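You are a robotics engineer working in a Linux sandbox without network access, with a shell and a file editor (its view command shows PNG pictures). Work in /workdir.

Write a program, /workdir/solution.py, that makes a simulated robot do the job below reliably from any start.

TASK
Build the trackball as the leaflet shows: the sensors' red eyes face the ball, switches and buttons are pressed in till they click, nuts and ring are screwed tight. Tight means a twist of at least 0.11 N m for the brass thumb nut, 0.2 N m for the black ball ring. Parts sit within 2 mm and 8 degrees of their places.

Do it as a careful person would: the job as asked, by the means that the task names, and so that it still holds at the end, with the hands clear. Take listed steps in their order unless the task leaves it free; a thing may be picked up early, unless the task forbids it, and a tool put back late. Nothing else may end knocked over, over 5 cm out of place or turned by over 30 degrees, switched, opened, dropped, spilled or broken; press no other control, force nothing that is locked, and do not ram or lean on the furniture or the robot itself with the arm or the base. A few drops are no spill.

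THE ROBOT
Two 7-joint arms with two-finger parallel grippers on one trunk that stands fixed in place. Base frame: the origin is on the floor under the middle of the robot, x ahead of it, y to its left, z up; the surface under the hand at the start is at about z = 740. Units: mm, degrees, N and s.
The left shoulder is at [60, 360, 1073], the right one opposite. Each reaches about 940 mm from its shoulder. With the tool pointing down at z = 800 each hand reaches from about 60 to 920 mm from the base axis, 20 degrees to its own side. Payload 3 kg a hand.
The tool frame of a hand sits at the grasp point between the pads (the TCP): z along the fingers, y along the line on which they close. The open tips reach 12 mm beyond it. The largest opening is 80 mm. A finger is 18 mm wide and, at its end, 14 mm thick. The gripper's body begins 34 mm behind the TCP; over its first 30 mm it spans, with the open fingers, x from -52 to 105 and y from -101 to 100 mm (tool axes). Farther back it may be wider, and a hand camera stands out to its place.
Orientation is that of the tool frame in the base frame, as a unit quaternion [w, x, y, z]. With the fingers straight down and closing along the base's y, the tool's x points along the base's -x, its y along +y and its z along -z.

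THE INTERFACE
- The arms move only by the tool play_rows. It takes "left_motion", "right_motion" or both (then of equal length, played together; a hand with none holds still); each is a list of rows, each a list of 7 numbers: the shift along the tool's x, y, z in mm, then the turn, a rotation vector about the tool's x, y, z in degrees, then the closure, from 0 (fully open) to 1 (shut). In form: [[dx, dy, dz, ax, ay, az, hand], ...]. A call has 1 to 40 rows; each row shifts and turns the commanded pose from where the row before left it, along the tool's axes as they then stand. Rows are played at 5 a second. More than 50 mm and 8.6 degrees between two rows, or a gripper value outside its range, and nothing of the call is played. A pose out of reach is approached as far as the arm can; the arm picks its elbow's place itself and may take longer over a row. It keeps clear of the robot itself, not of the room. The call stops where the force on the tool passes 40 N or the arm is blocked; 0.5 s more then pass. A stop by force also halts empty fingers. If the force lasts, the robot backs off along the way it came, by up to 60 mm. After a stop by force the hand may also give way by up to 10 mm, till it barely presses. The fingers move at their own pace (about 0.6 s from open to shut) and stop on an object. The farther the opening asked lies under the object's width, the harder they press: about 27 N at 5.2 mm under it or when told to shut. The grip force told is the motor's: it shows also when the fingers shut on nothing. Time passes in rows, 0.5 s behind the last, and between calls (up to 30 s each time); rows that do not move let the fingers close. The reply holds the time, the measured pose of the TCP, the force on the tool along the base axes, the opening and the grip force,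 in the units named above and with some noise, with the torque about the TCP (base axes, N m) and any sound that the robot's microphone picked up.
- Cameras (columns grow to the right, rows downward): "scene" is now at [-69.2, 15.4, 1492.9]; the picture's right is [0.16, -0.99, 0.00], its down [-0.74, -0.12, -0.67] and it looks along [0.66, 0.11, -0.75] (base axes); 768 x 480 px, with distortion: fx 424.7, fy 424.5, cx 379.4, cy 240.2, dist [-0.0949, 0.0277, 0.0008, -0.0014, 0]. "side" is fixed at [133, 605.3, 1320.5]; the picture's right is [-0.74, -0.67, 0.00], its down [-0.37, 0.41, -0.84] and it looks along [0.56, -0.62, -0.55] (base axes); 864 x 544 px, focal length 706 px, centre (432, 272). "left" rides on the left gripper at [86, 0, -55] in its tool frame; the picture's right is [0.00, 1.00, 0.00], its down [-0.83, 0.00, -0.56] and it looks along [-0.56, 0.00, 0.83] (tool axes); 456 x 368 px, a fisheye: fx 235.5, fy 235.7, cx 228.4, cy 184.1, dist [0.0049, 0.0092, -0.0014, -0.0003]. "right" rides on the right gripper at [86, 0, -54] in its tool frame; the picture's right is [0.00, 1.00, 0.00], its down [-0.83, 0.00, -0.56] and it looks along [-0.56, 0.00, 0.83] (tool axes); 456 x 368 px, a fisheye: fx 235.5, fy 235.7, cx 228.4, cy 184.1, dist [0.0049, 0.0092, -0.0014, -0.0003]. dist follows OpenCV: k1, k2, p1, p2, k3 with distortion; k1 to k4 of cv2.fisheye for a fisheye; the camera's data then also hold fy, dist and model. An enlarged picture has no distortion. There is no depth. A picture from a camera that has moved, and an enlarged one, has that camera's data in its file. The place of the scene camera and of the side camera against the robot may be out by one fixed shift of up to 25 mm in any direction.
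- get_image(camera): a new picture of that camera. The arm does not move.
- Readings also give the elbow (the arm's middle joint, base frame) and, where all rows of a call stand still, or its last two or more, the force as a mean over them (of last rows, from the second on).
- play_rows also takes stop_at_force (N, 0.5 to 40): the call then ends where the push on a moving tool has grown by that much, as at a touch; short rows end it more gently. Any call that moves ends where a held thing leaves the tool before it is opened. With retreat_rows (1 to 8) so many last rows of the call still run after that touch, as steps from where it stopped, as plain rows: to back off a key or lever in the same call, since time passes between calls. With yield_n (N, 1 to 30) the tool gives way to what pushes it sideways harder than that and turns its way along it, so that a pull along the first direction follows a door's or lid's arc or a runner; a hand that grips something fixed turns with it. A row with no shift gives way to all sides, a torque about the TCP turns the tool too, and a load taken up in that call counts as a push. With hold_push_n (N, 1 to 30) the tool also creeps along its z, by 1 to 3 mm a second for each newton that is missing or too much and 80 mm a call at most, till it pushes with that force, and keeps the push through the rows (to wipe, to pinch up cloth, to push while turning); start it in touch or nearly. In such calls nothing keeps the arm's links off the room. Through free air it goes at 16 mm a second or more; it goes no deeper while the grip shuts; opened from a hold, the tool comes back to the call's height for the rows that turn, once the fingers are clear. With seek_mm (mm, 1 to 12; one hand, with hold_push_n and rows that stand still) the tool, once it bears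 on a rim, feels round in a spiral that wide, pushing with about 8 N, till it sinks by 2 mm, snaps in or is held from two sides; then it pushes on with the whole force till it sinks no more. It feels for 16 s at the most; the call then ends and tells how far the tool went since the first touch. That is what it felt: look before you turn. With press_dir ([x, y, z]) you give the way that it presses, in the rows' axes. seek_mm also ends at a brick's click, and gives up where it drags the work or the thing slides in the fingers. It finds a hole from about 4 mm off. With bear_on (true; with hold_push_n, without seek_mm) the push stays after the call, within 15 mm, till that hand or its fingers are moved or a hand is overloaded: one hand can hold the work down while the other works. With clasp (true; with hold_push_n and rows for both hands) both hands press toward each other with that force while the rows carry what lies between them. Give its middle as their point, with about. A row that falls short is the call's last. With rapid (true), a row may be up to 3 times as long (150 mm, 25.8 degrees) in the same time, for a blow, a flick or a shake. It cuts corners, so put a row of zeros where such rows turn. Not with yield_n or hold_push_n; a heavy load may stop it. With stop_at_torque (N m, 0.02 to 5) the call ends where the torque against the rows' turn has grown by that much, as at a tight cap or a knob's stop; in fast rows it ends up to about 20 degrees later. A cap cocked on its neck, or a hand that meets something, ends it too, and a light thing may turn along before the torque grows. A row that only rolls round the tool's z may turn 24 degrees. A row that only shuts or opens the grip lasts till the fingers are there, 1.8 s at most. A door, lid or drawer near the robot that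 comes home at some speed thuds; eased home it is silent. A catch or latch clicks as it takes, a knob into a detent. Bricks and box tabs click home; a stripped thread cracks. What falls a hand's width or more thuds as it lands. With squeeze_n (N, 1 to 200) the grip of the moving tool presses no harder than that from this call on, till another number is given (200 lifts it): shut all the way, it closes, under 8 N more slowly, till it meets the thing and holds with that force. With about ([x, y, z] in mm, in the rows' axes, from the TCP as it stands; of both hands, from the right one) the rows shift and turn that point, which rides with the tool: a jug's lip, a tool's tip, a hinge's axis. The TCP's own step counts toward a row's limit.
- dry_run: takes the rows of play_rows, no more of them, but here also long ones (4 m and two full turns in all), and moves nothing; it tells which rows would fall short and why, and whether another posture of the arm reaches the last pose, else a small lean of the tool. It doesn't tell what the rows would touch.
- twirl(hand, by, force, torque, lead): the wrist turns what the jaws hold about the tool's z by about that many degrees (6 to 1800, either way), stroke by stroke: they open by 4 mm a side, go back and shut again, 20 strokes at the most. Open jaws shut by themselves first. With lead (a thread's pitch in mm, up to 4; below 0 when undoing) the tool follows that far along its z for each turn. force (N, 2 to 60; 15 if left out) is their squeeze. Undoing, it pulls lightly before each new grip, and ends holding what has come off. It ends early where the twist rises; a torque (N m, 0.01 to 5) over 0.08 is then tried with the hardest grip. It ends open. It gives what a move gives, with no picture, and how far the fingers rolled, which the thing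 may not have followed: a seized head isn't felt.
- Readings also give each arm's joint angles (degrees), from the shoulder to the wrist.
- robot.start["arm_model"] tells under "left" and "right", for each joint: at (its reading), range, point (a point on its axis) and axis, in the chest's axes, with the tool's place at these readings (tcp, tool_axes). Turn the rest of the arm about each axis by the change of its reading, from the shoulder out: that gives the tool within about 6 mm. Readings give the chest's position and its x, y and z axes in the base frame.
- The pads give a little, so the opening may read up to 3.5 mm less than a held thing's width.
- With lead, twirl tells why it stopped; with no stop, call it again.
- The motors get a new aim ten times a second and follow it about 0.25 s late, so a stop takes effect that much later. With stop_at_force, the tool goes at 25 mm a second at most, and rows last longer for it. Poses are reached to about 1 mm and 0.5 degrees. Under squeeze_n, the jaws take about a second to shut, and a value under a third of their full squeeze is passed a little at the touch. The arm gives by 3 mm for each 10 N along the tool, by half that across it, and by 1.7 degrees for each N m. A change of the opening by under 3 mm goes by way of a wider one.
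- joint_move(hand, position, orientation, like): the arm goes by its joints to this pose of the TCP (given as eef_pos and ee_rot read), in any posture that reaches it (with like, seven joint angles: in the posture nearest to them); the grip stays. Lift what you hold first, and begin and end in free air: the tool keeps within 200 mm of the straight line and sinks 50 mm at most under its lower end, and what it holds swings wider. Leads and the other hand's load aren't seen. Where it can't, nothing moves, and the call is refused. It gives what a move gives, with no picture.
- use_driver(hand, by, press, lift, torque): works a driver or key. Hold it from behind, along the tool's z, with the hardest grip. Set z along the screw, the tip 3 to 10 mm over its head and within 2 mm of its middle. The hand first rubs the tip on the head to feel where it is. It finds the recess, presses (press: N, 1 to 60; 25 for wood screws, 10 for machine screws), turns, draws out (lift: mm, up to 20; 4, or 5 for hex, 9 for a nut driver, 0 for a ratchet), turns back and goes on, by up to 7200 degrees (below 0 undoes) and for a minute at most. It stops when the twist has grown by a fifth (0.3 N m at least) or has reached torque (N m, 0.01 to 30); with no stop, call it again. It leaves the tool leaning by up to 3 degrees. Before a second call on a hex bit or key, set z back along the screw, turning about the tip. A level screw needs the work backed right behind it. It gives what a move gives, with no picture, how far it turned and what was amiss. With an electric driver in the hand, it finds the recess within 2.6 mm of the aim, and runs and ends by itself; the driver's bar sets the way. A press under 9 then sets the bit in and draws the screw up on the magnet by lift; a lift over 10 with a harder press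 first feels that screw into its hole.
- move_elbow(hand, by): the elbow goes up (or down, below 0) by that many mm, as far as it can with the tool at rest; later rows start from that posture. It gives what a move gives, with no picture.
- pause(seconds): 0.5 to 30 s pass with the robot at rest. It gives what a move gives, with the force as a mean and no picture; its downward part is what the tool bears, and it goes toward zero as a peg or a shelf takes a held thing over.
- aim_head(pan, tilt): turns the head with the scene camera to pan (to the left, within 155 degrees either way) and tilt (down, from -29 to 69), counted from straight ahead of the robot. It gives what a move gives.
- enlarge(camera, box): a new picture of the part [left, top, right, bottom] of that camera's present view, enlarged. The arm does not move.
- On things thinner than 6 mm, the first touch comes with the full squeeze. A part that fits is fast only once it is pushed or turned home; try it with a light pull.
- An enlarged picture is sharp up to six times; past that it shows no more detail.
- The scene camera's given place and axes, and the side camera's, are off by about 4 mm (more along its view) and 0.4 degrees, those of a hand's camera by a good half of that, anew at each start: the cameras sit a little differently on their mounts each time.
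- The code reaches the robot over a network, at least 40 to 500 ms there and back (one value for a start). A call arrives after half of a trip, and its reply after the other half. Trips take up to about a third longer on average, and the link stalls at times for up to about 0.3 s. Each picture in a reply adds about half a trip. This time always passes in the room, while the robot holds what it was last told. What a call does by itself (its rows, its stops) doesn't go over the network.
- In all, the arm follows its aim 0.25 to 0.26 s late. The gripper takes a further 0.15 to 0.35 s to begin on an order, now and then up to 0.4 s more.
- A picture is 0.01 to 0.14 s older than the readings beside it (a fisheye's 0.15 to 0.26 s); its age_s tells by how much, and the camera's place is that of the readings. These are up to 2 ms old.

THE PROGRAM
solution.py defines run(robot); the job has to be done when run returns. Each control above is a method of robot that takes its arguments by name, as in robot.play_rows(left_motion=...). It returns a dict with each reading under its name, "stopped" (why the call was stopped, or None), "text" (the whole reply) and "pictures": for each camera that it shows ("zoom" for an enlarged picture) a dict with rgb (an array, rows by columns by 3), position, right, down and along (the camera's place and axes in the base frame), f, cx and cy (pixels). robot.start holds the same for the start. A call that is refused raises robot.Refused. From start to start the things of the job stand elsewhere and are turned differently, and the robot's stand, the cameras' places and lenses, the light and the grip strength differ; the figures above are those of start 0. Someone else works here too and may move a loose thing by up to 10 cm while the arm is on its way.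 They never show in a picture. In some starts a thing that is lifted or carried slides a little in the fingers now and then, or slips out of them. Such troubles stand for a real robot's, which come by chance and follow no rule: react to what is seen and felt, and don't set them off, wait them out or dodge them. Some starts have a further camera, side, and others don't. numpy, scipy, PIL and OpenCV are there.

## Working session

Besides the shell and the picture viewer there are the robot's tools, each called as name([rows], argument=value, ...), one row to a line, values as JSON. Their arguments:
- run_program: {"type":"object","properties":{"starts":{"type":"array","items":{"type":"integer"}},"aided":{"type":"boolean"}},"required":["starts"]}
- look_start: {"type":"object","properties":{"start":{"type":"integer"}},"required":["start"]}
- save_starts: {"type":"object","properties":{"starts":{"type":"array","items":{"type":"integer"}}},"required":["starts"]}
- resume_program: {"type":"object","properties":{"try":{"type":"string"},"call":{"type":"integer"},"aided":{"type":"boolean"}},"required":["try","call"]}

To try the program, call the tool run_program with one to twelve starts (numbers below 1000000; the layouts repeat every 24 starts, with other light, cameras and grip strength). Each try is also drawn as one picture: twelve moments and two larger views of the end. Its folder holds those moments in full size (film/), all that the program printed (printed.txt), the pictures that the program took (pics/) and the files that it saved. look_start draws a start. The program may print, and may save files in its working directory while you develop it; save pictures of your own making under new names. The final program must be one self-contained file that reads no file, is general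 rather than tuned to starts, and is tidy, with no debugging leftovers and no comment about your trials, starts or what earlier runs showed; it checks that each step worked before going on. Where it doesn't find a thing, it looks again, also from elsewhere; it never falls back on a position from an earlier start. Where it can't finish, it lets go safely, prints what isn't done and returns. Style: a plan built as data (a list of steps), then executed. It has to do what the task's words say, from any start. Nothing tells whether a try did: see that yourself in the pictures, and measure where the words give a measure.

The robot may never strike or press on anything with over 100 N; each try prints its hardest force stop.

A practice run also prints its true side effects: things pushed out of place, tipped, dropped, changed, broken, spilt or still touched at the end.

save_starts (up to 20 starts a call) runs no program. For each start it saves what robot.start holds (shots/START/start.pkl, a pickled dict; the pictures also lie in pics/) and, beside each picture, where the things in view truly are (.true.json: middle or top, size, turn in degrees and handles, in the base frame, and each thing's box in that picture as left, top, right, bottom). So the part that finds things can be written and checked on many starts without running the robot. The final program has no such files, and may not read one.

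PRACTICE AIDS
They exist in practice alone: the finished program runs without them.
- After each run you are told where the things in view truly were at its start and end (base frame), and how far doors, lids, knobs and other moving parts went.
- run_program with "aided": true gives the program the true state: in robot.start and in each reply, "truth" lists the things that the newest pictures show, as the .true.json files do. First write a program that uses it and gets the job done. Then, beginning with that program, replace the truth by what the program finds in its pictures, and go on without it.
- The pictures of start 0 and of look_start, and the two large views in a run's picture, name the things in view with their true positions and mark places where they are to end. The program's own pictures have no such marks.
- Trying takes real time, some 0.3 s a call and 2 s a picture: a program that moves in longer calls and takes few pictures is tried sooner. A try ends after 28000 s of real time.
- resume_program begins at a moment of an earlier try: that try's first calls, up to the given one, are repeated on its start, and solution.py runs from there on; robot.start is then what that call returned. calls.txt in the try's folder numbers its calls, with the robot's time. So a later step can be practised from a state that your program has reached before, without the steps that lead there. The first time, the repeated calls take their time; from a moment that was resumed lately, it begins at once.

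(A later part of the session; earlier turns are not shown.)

View /tmp/m.png

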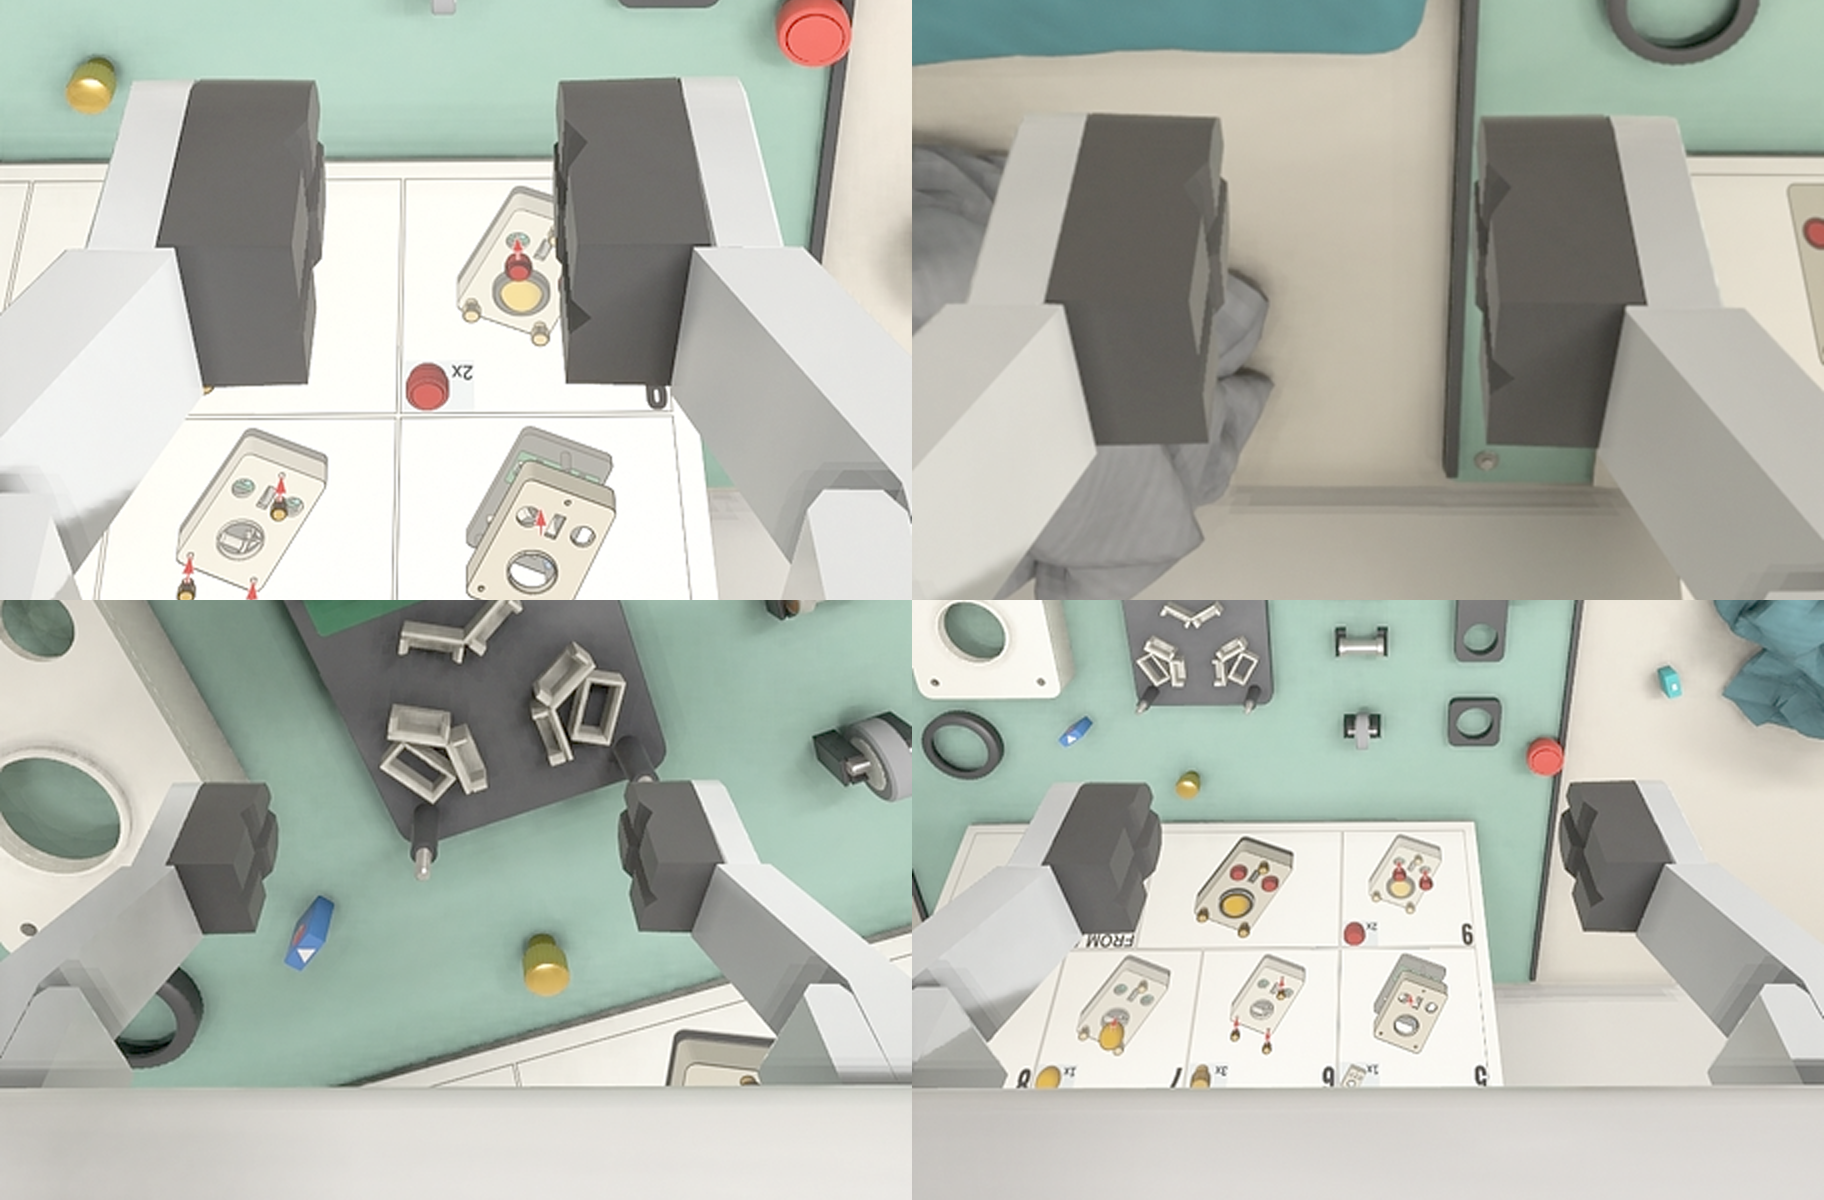

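```bash
cd /workdir; ls; ls dev; wc -l dev/*.py
```

```text
dev
pics
runs
shots
solution.py
start0
an4.py
an4b.py
base0.json
base1.json
dump.py
e1.py
e10.py
e11.py
e12.py
e13.py
e2.py
e3.py
e4.py
e5.py
e6.py
e7.py
e8.py
e9.py
fing.py
fit0.py
fitbase.py
fitbase2.py
fitparts.py
grip.py
meas.py
meas2.py
mk.sh
mont.py
o0.txt
o5.txt
perview.pkl
sheet.py
vt.py
xlib.py
   16 dev/an4.py
   16 dev/an4b.py
    6 dev/dump.py
   17 dev/e1.py
   26 dev/e10.py
   33 dev/e11.py
   20 dev/e12.py
   53 dev/e13.py
   28 dev/e2.py
   34 dev/e3.py
   28 dev/e4.py
   28 dev/e5.py
   26 dev/e6.py
   17 dev/e7.py
   19 dev/e8.py
   32 dev/e9.py
    6 dev/fing.py
   91 dev/fit0.py
   33 dev/fitbase.py
   18 dev/fitbase2.py
   33 dev/fitparts.py
   18 dev/grip.py
    9 dev/meas.py
   21 dev/meas2.py
   12 dev/mont.py
   11 dev/sheet.py
   30 dev/vt.py
  138 dev/xlib.py
  819 total
```

```bash
cd /workdir; cat dev/xlib.py; cat dev/fit0.py; cat dev/vt.py
```

```text
import numpy as np, cv2, pickle
from scipy.spatial.transform import Rotation as Rot
np.set_printoptions(precision=2, suppress=True, linewidth=200)
R0 = np.diag([-1.0, 1.0, -1.0])
def Rz(d): return Rot.from_euler('z', d, degrees=True).as_matrix()
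def Ry(d): return Rot.from_euler('y', d, degrees=True).as_matrix()
def Rx(d): return Rot.from_euler('x', d, degrees=True).as_matrix()
def q2R(q): return Rot.from_quat([q[1], q[2], q[3], q[0]]).as_matrix()
def project(pic, P):
    P = np.atleast_2d(P) - pic['position']
    x, y, z = P @ pic['right'], P @ pic['down'], P @ pic['along']
    fy = pic.get('fy', pic['f']); m = pic.get('model')
    if m == 'fisheye':
        r = np.hypot(x, y); th = np.arctan2(r, z); k = pic['dist']
        d = th * (1 + k[0]*th**2 + k[1]*th**4 + k[2]*th**6 + k[3]*th**8) / np.maximum(r, 1e-9)
        u, v = x*d, y*d
    else:
        u, v = x/z, y/z
        if m == 'radial':
            k1, k2, p1, p2, k3 = pic['dist']; r2 = u*u+v*v; g = 1+k1*r2+k2*r2*r2+k3*r2**3
            u, v = u*g+2*p1*u*v+p2*(r2+2*u*u), v*g+p1*(r2+2*v*v)+2*p2*u*v
    return np.stack([pic['f']*u+pic['cx'], fy*v+pic['cy']], -1)
class X:
    def __init__(s, robot):
        s.r = robot; s.last = robot.start; s.grip = {'left': 0.0, 'right': 0.0}; s.log = []
    def pose(s, h): return np.array(s.last[h+'_eef_pos'], float), q2R(s.last[h+'_ee_rot'])
    def call(s, name, **k):
        r = getattr(s.r, name)(**k)
        if 'left_eef_pos' in r or 'right_eef_pos' in r: s.last = {**s.last, **r}
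        return r
    def rows(s, h, p, R, step=40, astep=8, grip=None):
        p0, Ra = s.pose(h); p = np.array(p, float)
        rv = Rot.from_matrix(Ra.T @ R).as_rotvec(degrees=True)
        n = max(1, int(np.ceil(max(np.linalg.norm(p-p0)/step, np.linalg.norm(rv)/astep))))
        g = s.grip[h] if grip is None else grip
        out = []; Rc = Ra
        for i in range(n):
            out.append([*map(float, Rc.T @ (p-p0)/n), *map(float, rv/n), g]); Rc = Rc @ Rot.from_rotvec(rv/n, degrees=True).as_matrix()
        return out
    def go(s, h, p, R, step=40, astep=8, grip=None, **k):
        rows = s.rows(h, p, R, step, astep, grip)
        if grip is not None: s.grip[h] = grip
        for i in range(0, len(rows), 40):
            r = s.call('play_rows', **{h+'_motion': rows[i:i+40]}, **k)
            if r['stopped']: print('STOP', r['stopped']); break
        p1, R1 = s.pose(h)
        s.err = (p1-p, Rot.from_matrix(R.T@R1).as_rotvec(degrees=True))
        return r
    def img(s, cam, tag=''):
        r = s.call('get_image', camera=cam); pic = r['pictures'][cam]; s.keep(cam, pic, tag); return pic
    def keep(s, cam, pic, tag):
        s.log.append(dict(cam=cam, pic=pic, tag=tag, state={k: v for k, v in s.last.items() if k not in ('pictures', 'text', 'arm_model')}))
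    def zoom(s, cam, pic, P, half, tag=''):
        u, v = project(pic, P)[0]; H, W = pic['rgb'].shape[:2]; hv = half*H/W
        u = np.clip(u, half, W-half); v = np.clip(v, hv, H-hv)
        r = s.call('enlarge', camera=cam, box=[int(u-half), int(v-hv), int(u+half), int(v+hv)])
        z = r['pictures']['zoom']; s.keep(cam, z, tag); return z
    def save(s): pickle.dump(s.log, open('log.pkl', 'wb'))
def look_pose(P, dist, yaw, pitch):
    """tool pose whose camera looks at P; pitch = lean of the tool about its y (0: fingers down; 34: camera looks straight down)"""
    R = Rz(yaw) @ Ry(pitch) @ R0
    a = R @ np.array([-0.563, 0, 0.8265]); c = np.array(P, float) - dist*a
    return c - R @ np.array([86, 0, -54.5]), R
def ypr(yaw, pitch=0, roll=0): return Rz(yaw) @ Ry(pitch) @ Rx(roll) @ R0
def look_pos(P, dist, yaw, pitch, roll=0):
    R = ypr(yaw, pitch, roll)
    return np.array(P, float) - dist*(R @ np.array([-0.563, 0, 0.8265])) - R @ np.array([86, 0, -54.5])
class Y(X):
    def angles(s, h):
        p, R = s.pose(h); a = Rot.from_matrix(R @ R0).as_euler('ZYX', degrees=True)
        sg = 1 if h == 'left' else -1
        guess = sg*s.last[h+'_joint angles'][6] + np.degrees(np.arctan2(p[1]-sg*360, p[0]-60))
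        a[0] += 360*np.round((guess-a[0])/360); return a
    def mv(s, h, p, a, step=40, astep=8, grip=None, still=0, **k):
        p0, Rc = s.pose(h); a0 = s.angles(h); p = np.array(p, float); a = np.array(list(a)+[0]*(3-len(a)), float)
        n = max(1, int(np.ceil(max(np.linalg.norm(p-p0)/step, np.linalg.norm(a-a0)/astep))))
        if grip is not None: s.grip[h] = grip
        rows = []
        for i in range(1, n+1):
            Rn = ypr(*(a0+(a-a0)*i/n))
            rows.append([*map(float, Rc.T@(p-p0)/n), *map(float, Rot.from_matrix(Rc.T@Rn).as_rotvec(degrees=True)), s.grip[h]]); Rc = Rn
        rows += [[0]*6+[s.grip[h]]]*still
        for i in range(0, len(rows), 40):
            r = s.call('play_rows', **{h+'_motion': rows[i:i+40]}, **k)
            if r['stopped']: print('STOP', r['stopped']); break
        p1, R1 = s.pose(h)
        s.err = np.r_[p1-p, Rot.from_matrix(R1@ypr(*a).T).as_rotvec(degrees=True)]
        return r
class Z(Y):
    def __init__(s, robot):
        super().__init__(robot); s.cmd = {}
        for h in ('left', 'right'):
            s.cmd[h] = (s.pose(h)[0], s.angles(h))
            s.grip[h] = 1.0 if s.last[h+'_grasp_force'] > 3 else float(np.clip(1-s.last[h+'_width']/80, 0, 1))
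    def sync(s, h, gain=1):
        p, a = s.pose(h)[0], s.angles(h); p0, a0 = s.cmd[h]
        s.cmd[h] = (p0+gain*(p-p0), a0+gain*(a-a0))
    def mv(s, h, p, a, step=40, astep=8, width=None, still=0, **k):
        p0, a0 = s.cmd[h]; Rc = ypr(*a0); p = np.array(p, float); a = np.array(list(a)+[0]*(3-len(a)), float)
        n = max(1, int(np.ceil(max(np.linalg.norm(p-p0)/step, np.linalg.norm(a-a0)/astep))))
        if width is not None: s.grip[h] = 1-width/80
        rows = []
        for i in range(1, n+1):
            Rn = ypr(*(a0+(a-a0)*i/n))
            rows.append([*map(float, Rc.T@(p-p0)/n), *map(float, Rot.from_matrix(Rc.T@Rn).as_rotvec(degrees=True)), s.grip[h]]); Rc = Rn
        rows += [[0]*6+[s.grip[h]]]*still
        for i in range(0, len(rows), 40):
            r = s.call('play_rows', **{h+'_motion': rows[i:i+40]}, **k)
            if r['stopped']: break
        s.cmd[h] = (p, a); p1 = s.pose(h)[0]; s.err = np.r_[p1-p, s.angles(h)-a]
        s.sync(h, 1 if r['stopped'] or abs(s.err).max() > 1.2 else 0.3)
        if r['stopped'] and 'torque' not in r['stopped']: print('   STOP', r['stopped'][:60])
        return r
    def show(s, h, tag, r=None):
        l = s.last; extra = ''
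        if r is not None: extra = ' | '.join(x for x in r['text'].split('\n') if not x.startswith(('left', 'right', 'chest', 'head', 'time', 'truth')))
        print(f"{tag}: t{l['time']} p{l[h+'_eef_pos']} a{s.angles(h).round(1)} F{l[h+'_force']} T{l[h+'_torque']} w{l[h+'_width']} g{l[h+'_grasp_force']} {extra}")
    def fingers(s, h, width, n=1, **k):
        s.grip[h] = 1-width/80; return s.call('play_rows', **{h+'_motion': [[0]*6+[s.grip[h]]]*n}, **k)
    def rel(s, h, d, **k): return s.mv(h, s.cmd[h][0]+d, s.cmd[h][1], **k)
    def snap(s, h, P, half, tag):
        p, R = s.pose(h); A = R@np.array([[0, 1, 0], [-.8265, 0, -.563], [-.563, 0, .8265]]).T
        pic = dict(position=p+R@[85.5, 0, -54.3], right=A[:, 0], down=A[:, 1], along=A[:, 2], f=235.5, cx=228.4, cy=184.1, model='fisheye', dist=[0.0049, 0.0092, -0.0014, -0.0003], rgb=np.zeros((368, 456, 1)))
        return s.zoom(h, pic, P, half, tag)
    def pick(s, h, P, yaw, deep, width, tag, hover=50):
        P = np.array(P, float)+[0, 0, deep]
        s.mv(h, P+[0, 0, hover], [yaw], width=width, still=1); s.snap(h, P-[0, 0, deep], 60, tag+'_pre')
        s.mv(h, P+[0, 0, 15], [yaw]); r = s.mv(h, P, [yaw], step=5, stop_at_force=8); s.show(h, tag+' down', r)
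        r = s.fingers(h, 0); s.show(h, tag+' shut', r)
        s.rel(h, [0, 0, 15], step=8); s.rel(h, [0, 0, 50], still=1); s.snap(h, s.pose(h)[0]-[0, 0, deep], 60, tag+'_held')
    def insert(s, h, P, yaw, deep, tag, over=2, force=8, hover=16):
        P = np.array(P, float)+[0, 0, deep]
        s.mv(h, P+[0, 0, 60], [yaw]); s.mv(h, P+[0, 0, hover], [yaw], still=1); s.snap(h, P-[0, 0, deep-hover/2], 70, tag+'_over'); print('   hover err', s.err)
        r = s.mv(h, P-[0, 0, over], [yaw], step=2, stop_at_force=force); s.show(h, f'{tag} in (aim z {P[2]:.1f})', r)
    def leave(s, h, width, P, tag):
        r = s.fingers(h, width); s.show(h, tag+' open', r); s.rel(h, [0, 0, 15], step=8); s.rel(h, [0, 0, 45], still=1); s.snap(h, P, 70, tag+'_done')
B = np.array([633.3, 20.2, 759.4])
def polar(r, a): return np.array([26+r*np.cos(np.radians(a)), r*np.sin(np.radians(a)), 0])
from vt import *
from scipy.optimize import least_squares
def box(x0,x1,y0,y1,z0,z1): return np.array([[x,y,z] for x in (x0,x1) for y in (y0,y1) for z in (z0,z1)],float)
def lathe(prof,n=32):
    a=np.arange(n)*2*np.pi/n
    return np.vstack([np.c_[r*np.cos(a),r*np.sin(a),np.full(n,z)] for r,z in prof])
def slab(hx,hy,r,zs,n=5):
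    out=[]
    for k,(sx,sy) in enumerate([(1,1),(-1,1),(-1,-1),(1,-1)]):
        a=np.radians(90*k+np.linspace(0,90,n))
        for z in zs: out.append(np.c_[sx*(hx-r)+r*np.cos(a),sy*(hy-r)+r*np.sin(a),np.full(n,z)])
    return np.vstack(out)
def put(V,x=0,y=0,z=0,yaw=0): return V@Rz(yaw).T+[x,y,z]
def corrected(pic,Rt,c):
    Q=Rot.from_rotvec(Rt@np.radians(c[3:])).as_matrix(); q=dict(pic)
    q['position']=pic['position']+Rt@c[:3]
    for k in ('right','down','along'): q[k]=Q@pic[k]
    return q
def channels(rgb):
    f=rgb.astype(np.float32); R,G,B=f[...,0],f[...,1],f[...,2]
    return dict(white=np.minimum(R,G), green=G-(R+B)/2, dark=-G, blue=B-(R+G)/2, teal=(G+B)/2-R, red=R-G, brass=(R+G)/2-B, grey=-(G-(R+B)/2), lum=(R+G+B)/3)
def inside(hull,pts):
    a=hull; b=np.roll(hull,-1,0); t=b-a; L=np.linalg.norm(t,axis=1); ok=L>1e-6
    n=np.c_[t[ok,1],-t[ok,0]]/L[ok,None]
    return (pts@n.T-(a[ok]*n).sum(1)).max(1)
def samples(pic,solids,spacing=5,margin=2.5):
    uvs=[project(pic,V) for V,_,_ in solids]
    idx=[cv2.convexHull(u.astype(np.float32),returnPoints=False)[:,0] for u in uvs]
    hulls=[u[i] for u,i in zip(uvs,idx)]; out=[]
    for s,(V,ch,layer) in enumerate(solids):
        if ch is None: continue
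        h=hulls[s]; t=np.roll(h,-1,0)-h; L=np.linalg.norm(t,axis=1); cum=np.r_[0,np.cumsum(L)]
        d=np.arange(spacing/2,cum[-1],spacing); e=np.searchsorted(cum,d)-1; f=(d-cum[e])/L[e]
        uv=h[e]+t[e]*f[:,None]; n=np.c_[t[e,1],-t[e,0]]/L[e,None]
        H,W=pic['rgb'].shape[:2]; ok=(uv>8).all(1)&(uv<[W-9,H-9]).all(1)
        for o,(_,_,l2) in enumerate(solids):
            if o!=s and l2>=layer and ok.any(): ok&=inside(hulls[o],uv+n*margin)>(margin if l2>layer else 1.0)
        if ok.any(): out.append((s,idx[s][e][ok],np.roll(idx[s],-1)[e][ok],f[ok],uv[ok],n[ok]))
    return out
def edges(img,uv,n,reach,thr=2.0):
    t=np.arange(-reach-1,reach+1.01,0.5); tang=np.c_[-n[:,1],n[:,0]]
    pr=0
    for o in (-1.5,0,1.5):
        P=(uv[:,None]+o*tang[:,None]+t[None,:,None]*n[:,None]).astype(np.float32)-OFF
        pr=pr+cv2.remap(img,P[...,0],P[...,1],cv2.INTER_LINEAR)/3
    g=(pr[:,:-2]-pr[:,2:]); tt=t[1:-1]
    k=np.argmax(g[:,1:-1]*np.exp(-0.5*(tt[1:-1]/(0.8*reach))**2),1)+1; r=np.arange(len(k))
    for _ in range(2):
        k=np.clip(k+np.where((g[r,k+1]>g[r,k]),1,np.where(g[r,k-1]>g[r,k],-1,0)),1,g.shape[1]-2)
    a,b,c=g[r,k-1],g[r,k],g[r,k+1]; den=a-2*b+c
    sub=np.where(den<-1e-6,0.5*(a-c)/np.minimum(den,-1e-6),0)
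    return tt[k]+0.5*np.clip(sub,-1,1),(b>thr)&(b>=a)&(b>=c)
OFF=np.float32(0.0)
def joint(views,model,x0,free,reaches,prior=None,verbose=True,spacing=6,thr=2.0):
    """views: list of (camfn(x)->pic, channels); model(x)->solids in world"""
    x=dict(x0); 
    def vec(x): return np.array([x[k] for k in free],float)
    def unv(v): return {**x,**dict(zip(free,v))}
    for reach in reaches:
        S=model(x); obs=[]
        off=np.r_[0,np.cumsum([len(s[0]) for s in S])]
        for cf,ch in views:
            pic=cf(x); I=[];J=[];F=[];U=[];N=[];Q=[]
            for s,i,j,f,uv,n in samples(pic,S,spacing):
                d,ok=edges(ch[S[s][1]],uv,n,reach,thr)
                I.append(i[ok]+off[s]);J.append(j[ok]+off[s]);F.append(f[ok]);U.append((uv+n*d[:,None])[ok]);N.append(n[ok]);Q.append(np.full(ok.sum(),s))
            obs.append([np.concatenate(a) for a in (I,J,F,U,N,Q)] if I else None)
        def res(v,split=False):
            y=unv(v); V=np.vstack([s[0] for s in model(y)]); r=[]
            for (cf,_),o in zip(views,obs):
                if o is None: r.append(np.zeros(0)); continue
                I,J,F,U,N,_=o; uv=project(cf(y),V)
                r.append((((uv[I]*(1-F[:,None])+uv[J]*F[:,None])-U)*N).sum(1))
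            if split: return r
            return np.concatenate(r+[[(y[k]-m)/sd for k,(m,sd) in (prior or {}).items()]])
        v=vec(x); sc=max(0.4,reach/5)
        for it in range(4):
            r=res(v); Jm=np.stack([(res(v+1e-3*e)-r)/1e-3 for e in np.eye(len(v))],1) if it%2==0 else Jm
            w=1/(1+(r/sc)**2); v=v-np.linalg.solve((Jm.T*w)@Jm+1e-3*np.eye(len(v)),(Jm.T*w)@r)
        x=unv(v); r=res(v)
        if verbose: print(reach,len(r),'med',np.median(abs(r)).round(3),'inl',(abs(r)<1).mean().round(3))
    return x,res(v,True),obs
def draw(pic,S,scale=1):
    im=cv2.resize(pic['rgb'][...,::-1],None,fx=scale,fy=scale,interpolation=cv2.INTER_CUBIC)
    for s,i,j,f,uv,n in samples(pic,S,4):
        for p in uv: cv2.circle(im,tuple(np.round(((p-OFF+.5)*scale-.5)*16).astype(int)),12,(0,0,255),-1,cv2.LINE_AA,4)
    return im
def cal(x,h): return np.array([x[h[0]+str(i)] for i in range(6)])
def view(e,ch=None):
    h=e['cam']; Rt=q2R(e['state'][h+'_ee_rot'])
    return (lambda x:corrected(e['pic'],Rt,cal(x,h))), channels(cv2.GaussianBlur(e['pic']['rgb'].astype(np.float32),(0,0),0.7))
import sys; sys.path.insert(0, '/workdir/dev')
from xlib import *
import glob
def load(run): return pickle.load(open(glob.glob(f'/workdir/runs/{run}*')[0]+'/log.pkl', 'rb'))
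def rectify(pic, c, z, hx, hy, s=8, grid=10):
    # rows: +x up ; cols: +y left
    xs = c[0] + hx - np.arange(int(2*hx*s))/s; ys = c[1] + hy - np.arange(int(2*hy*s))/s
    Xg, Yg = np.meshgrid(xs, ys, indexing='ij')
    uv = project(pic, np.stack([Xg.ravel(), Yg.ravel(), np.full(Xg.size, z)], 1)).reshape(*Xg.shape, 2).astype(np.float32)
    im = cv2.remap(pic['rgb'], uv[..., 0], uv[..., 1], cv2.INTER_CUBIC)[..., ::-1].copy()
    if grid:
        o = im.copy()
        for g in range(-200, 201, grid):
            r = int((hx-g)*s); k = int((hy-g)*s)
            cv2.line(o, (0, r), (im.shape[1], r), (0, 255, 255), 1); cv2.line(o, (k, 0), (k, im.shape[0]), (0, 255, 255), 1)
        im = cv2.addWeighted(im, .75, o, .25, 0)
        for g in range(-200, 201, grid):
            r = int((hx-g)*s); k = int((hy-g)*s)
            cv2.putText(im, str(g), (0, r), 0, .4, (0, 255, 255)); cv2.putText(im, str(g), (k, 10), 0, .4, (0, 255, 255))
    return im
def ray(pic, uv):
    uv = np.atleast_2d(uv).astype(float)
    d = ((uv[:, :1]-pic['cx'])/pic['f'])*pic['right'] + ((uv[:, 1:]-pic['cy'])/pic['f'])*pic['down'] + pic['along']
    return d/np.linalg.norm(d, axis=1, keepdims=True)
def tri(obs):
    A = np.zeros((3, 3)); b = np.zeros(3)
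    for pic, uv in obs:
        d = ray(pic, uv)[0]; M = np.eye(3)-np.outer(d, d); A += M; b += M@pic['position']
    P = np.linalg.solve(A, b)
    return P, [float(np.linalg.norm(project(p, P)[0]-uv)) for p, uv in obs]
```

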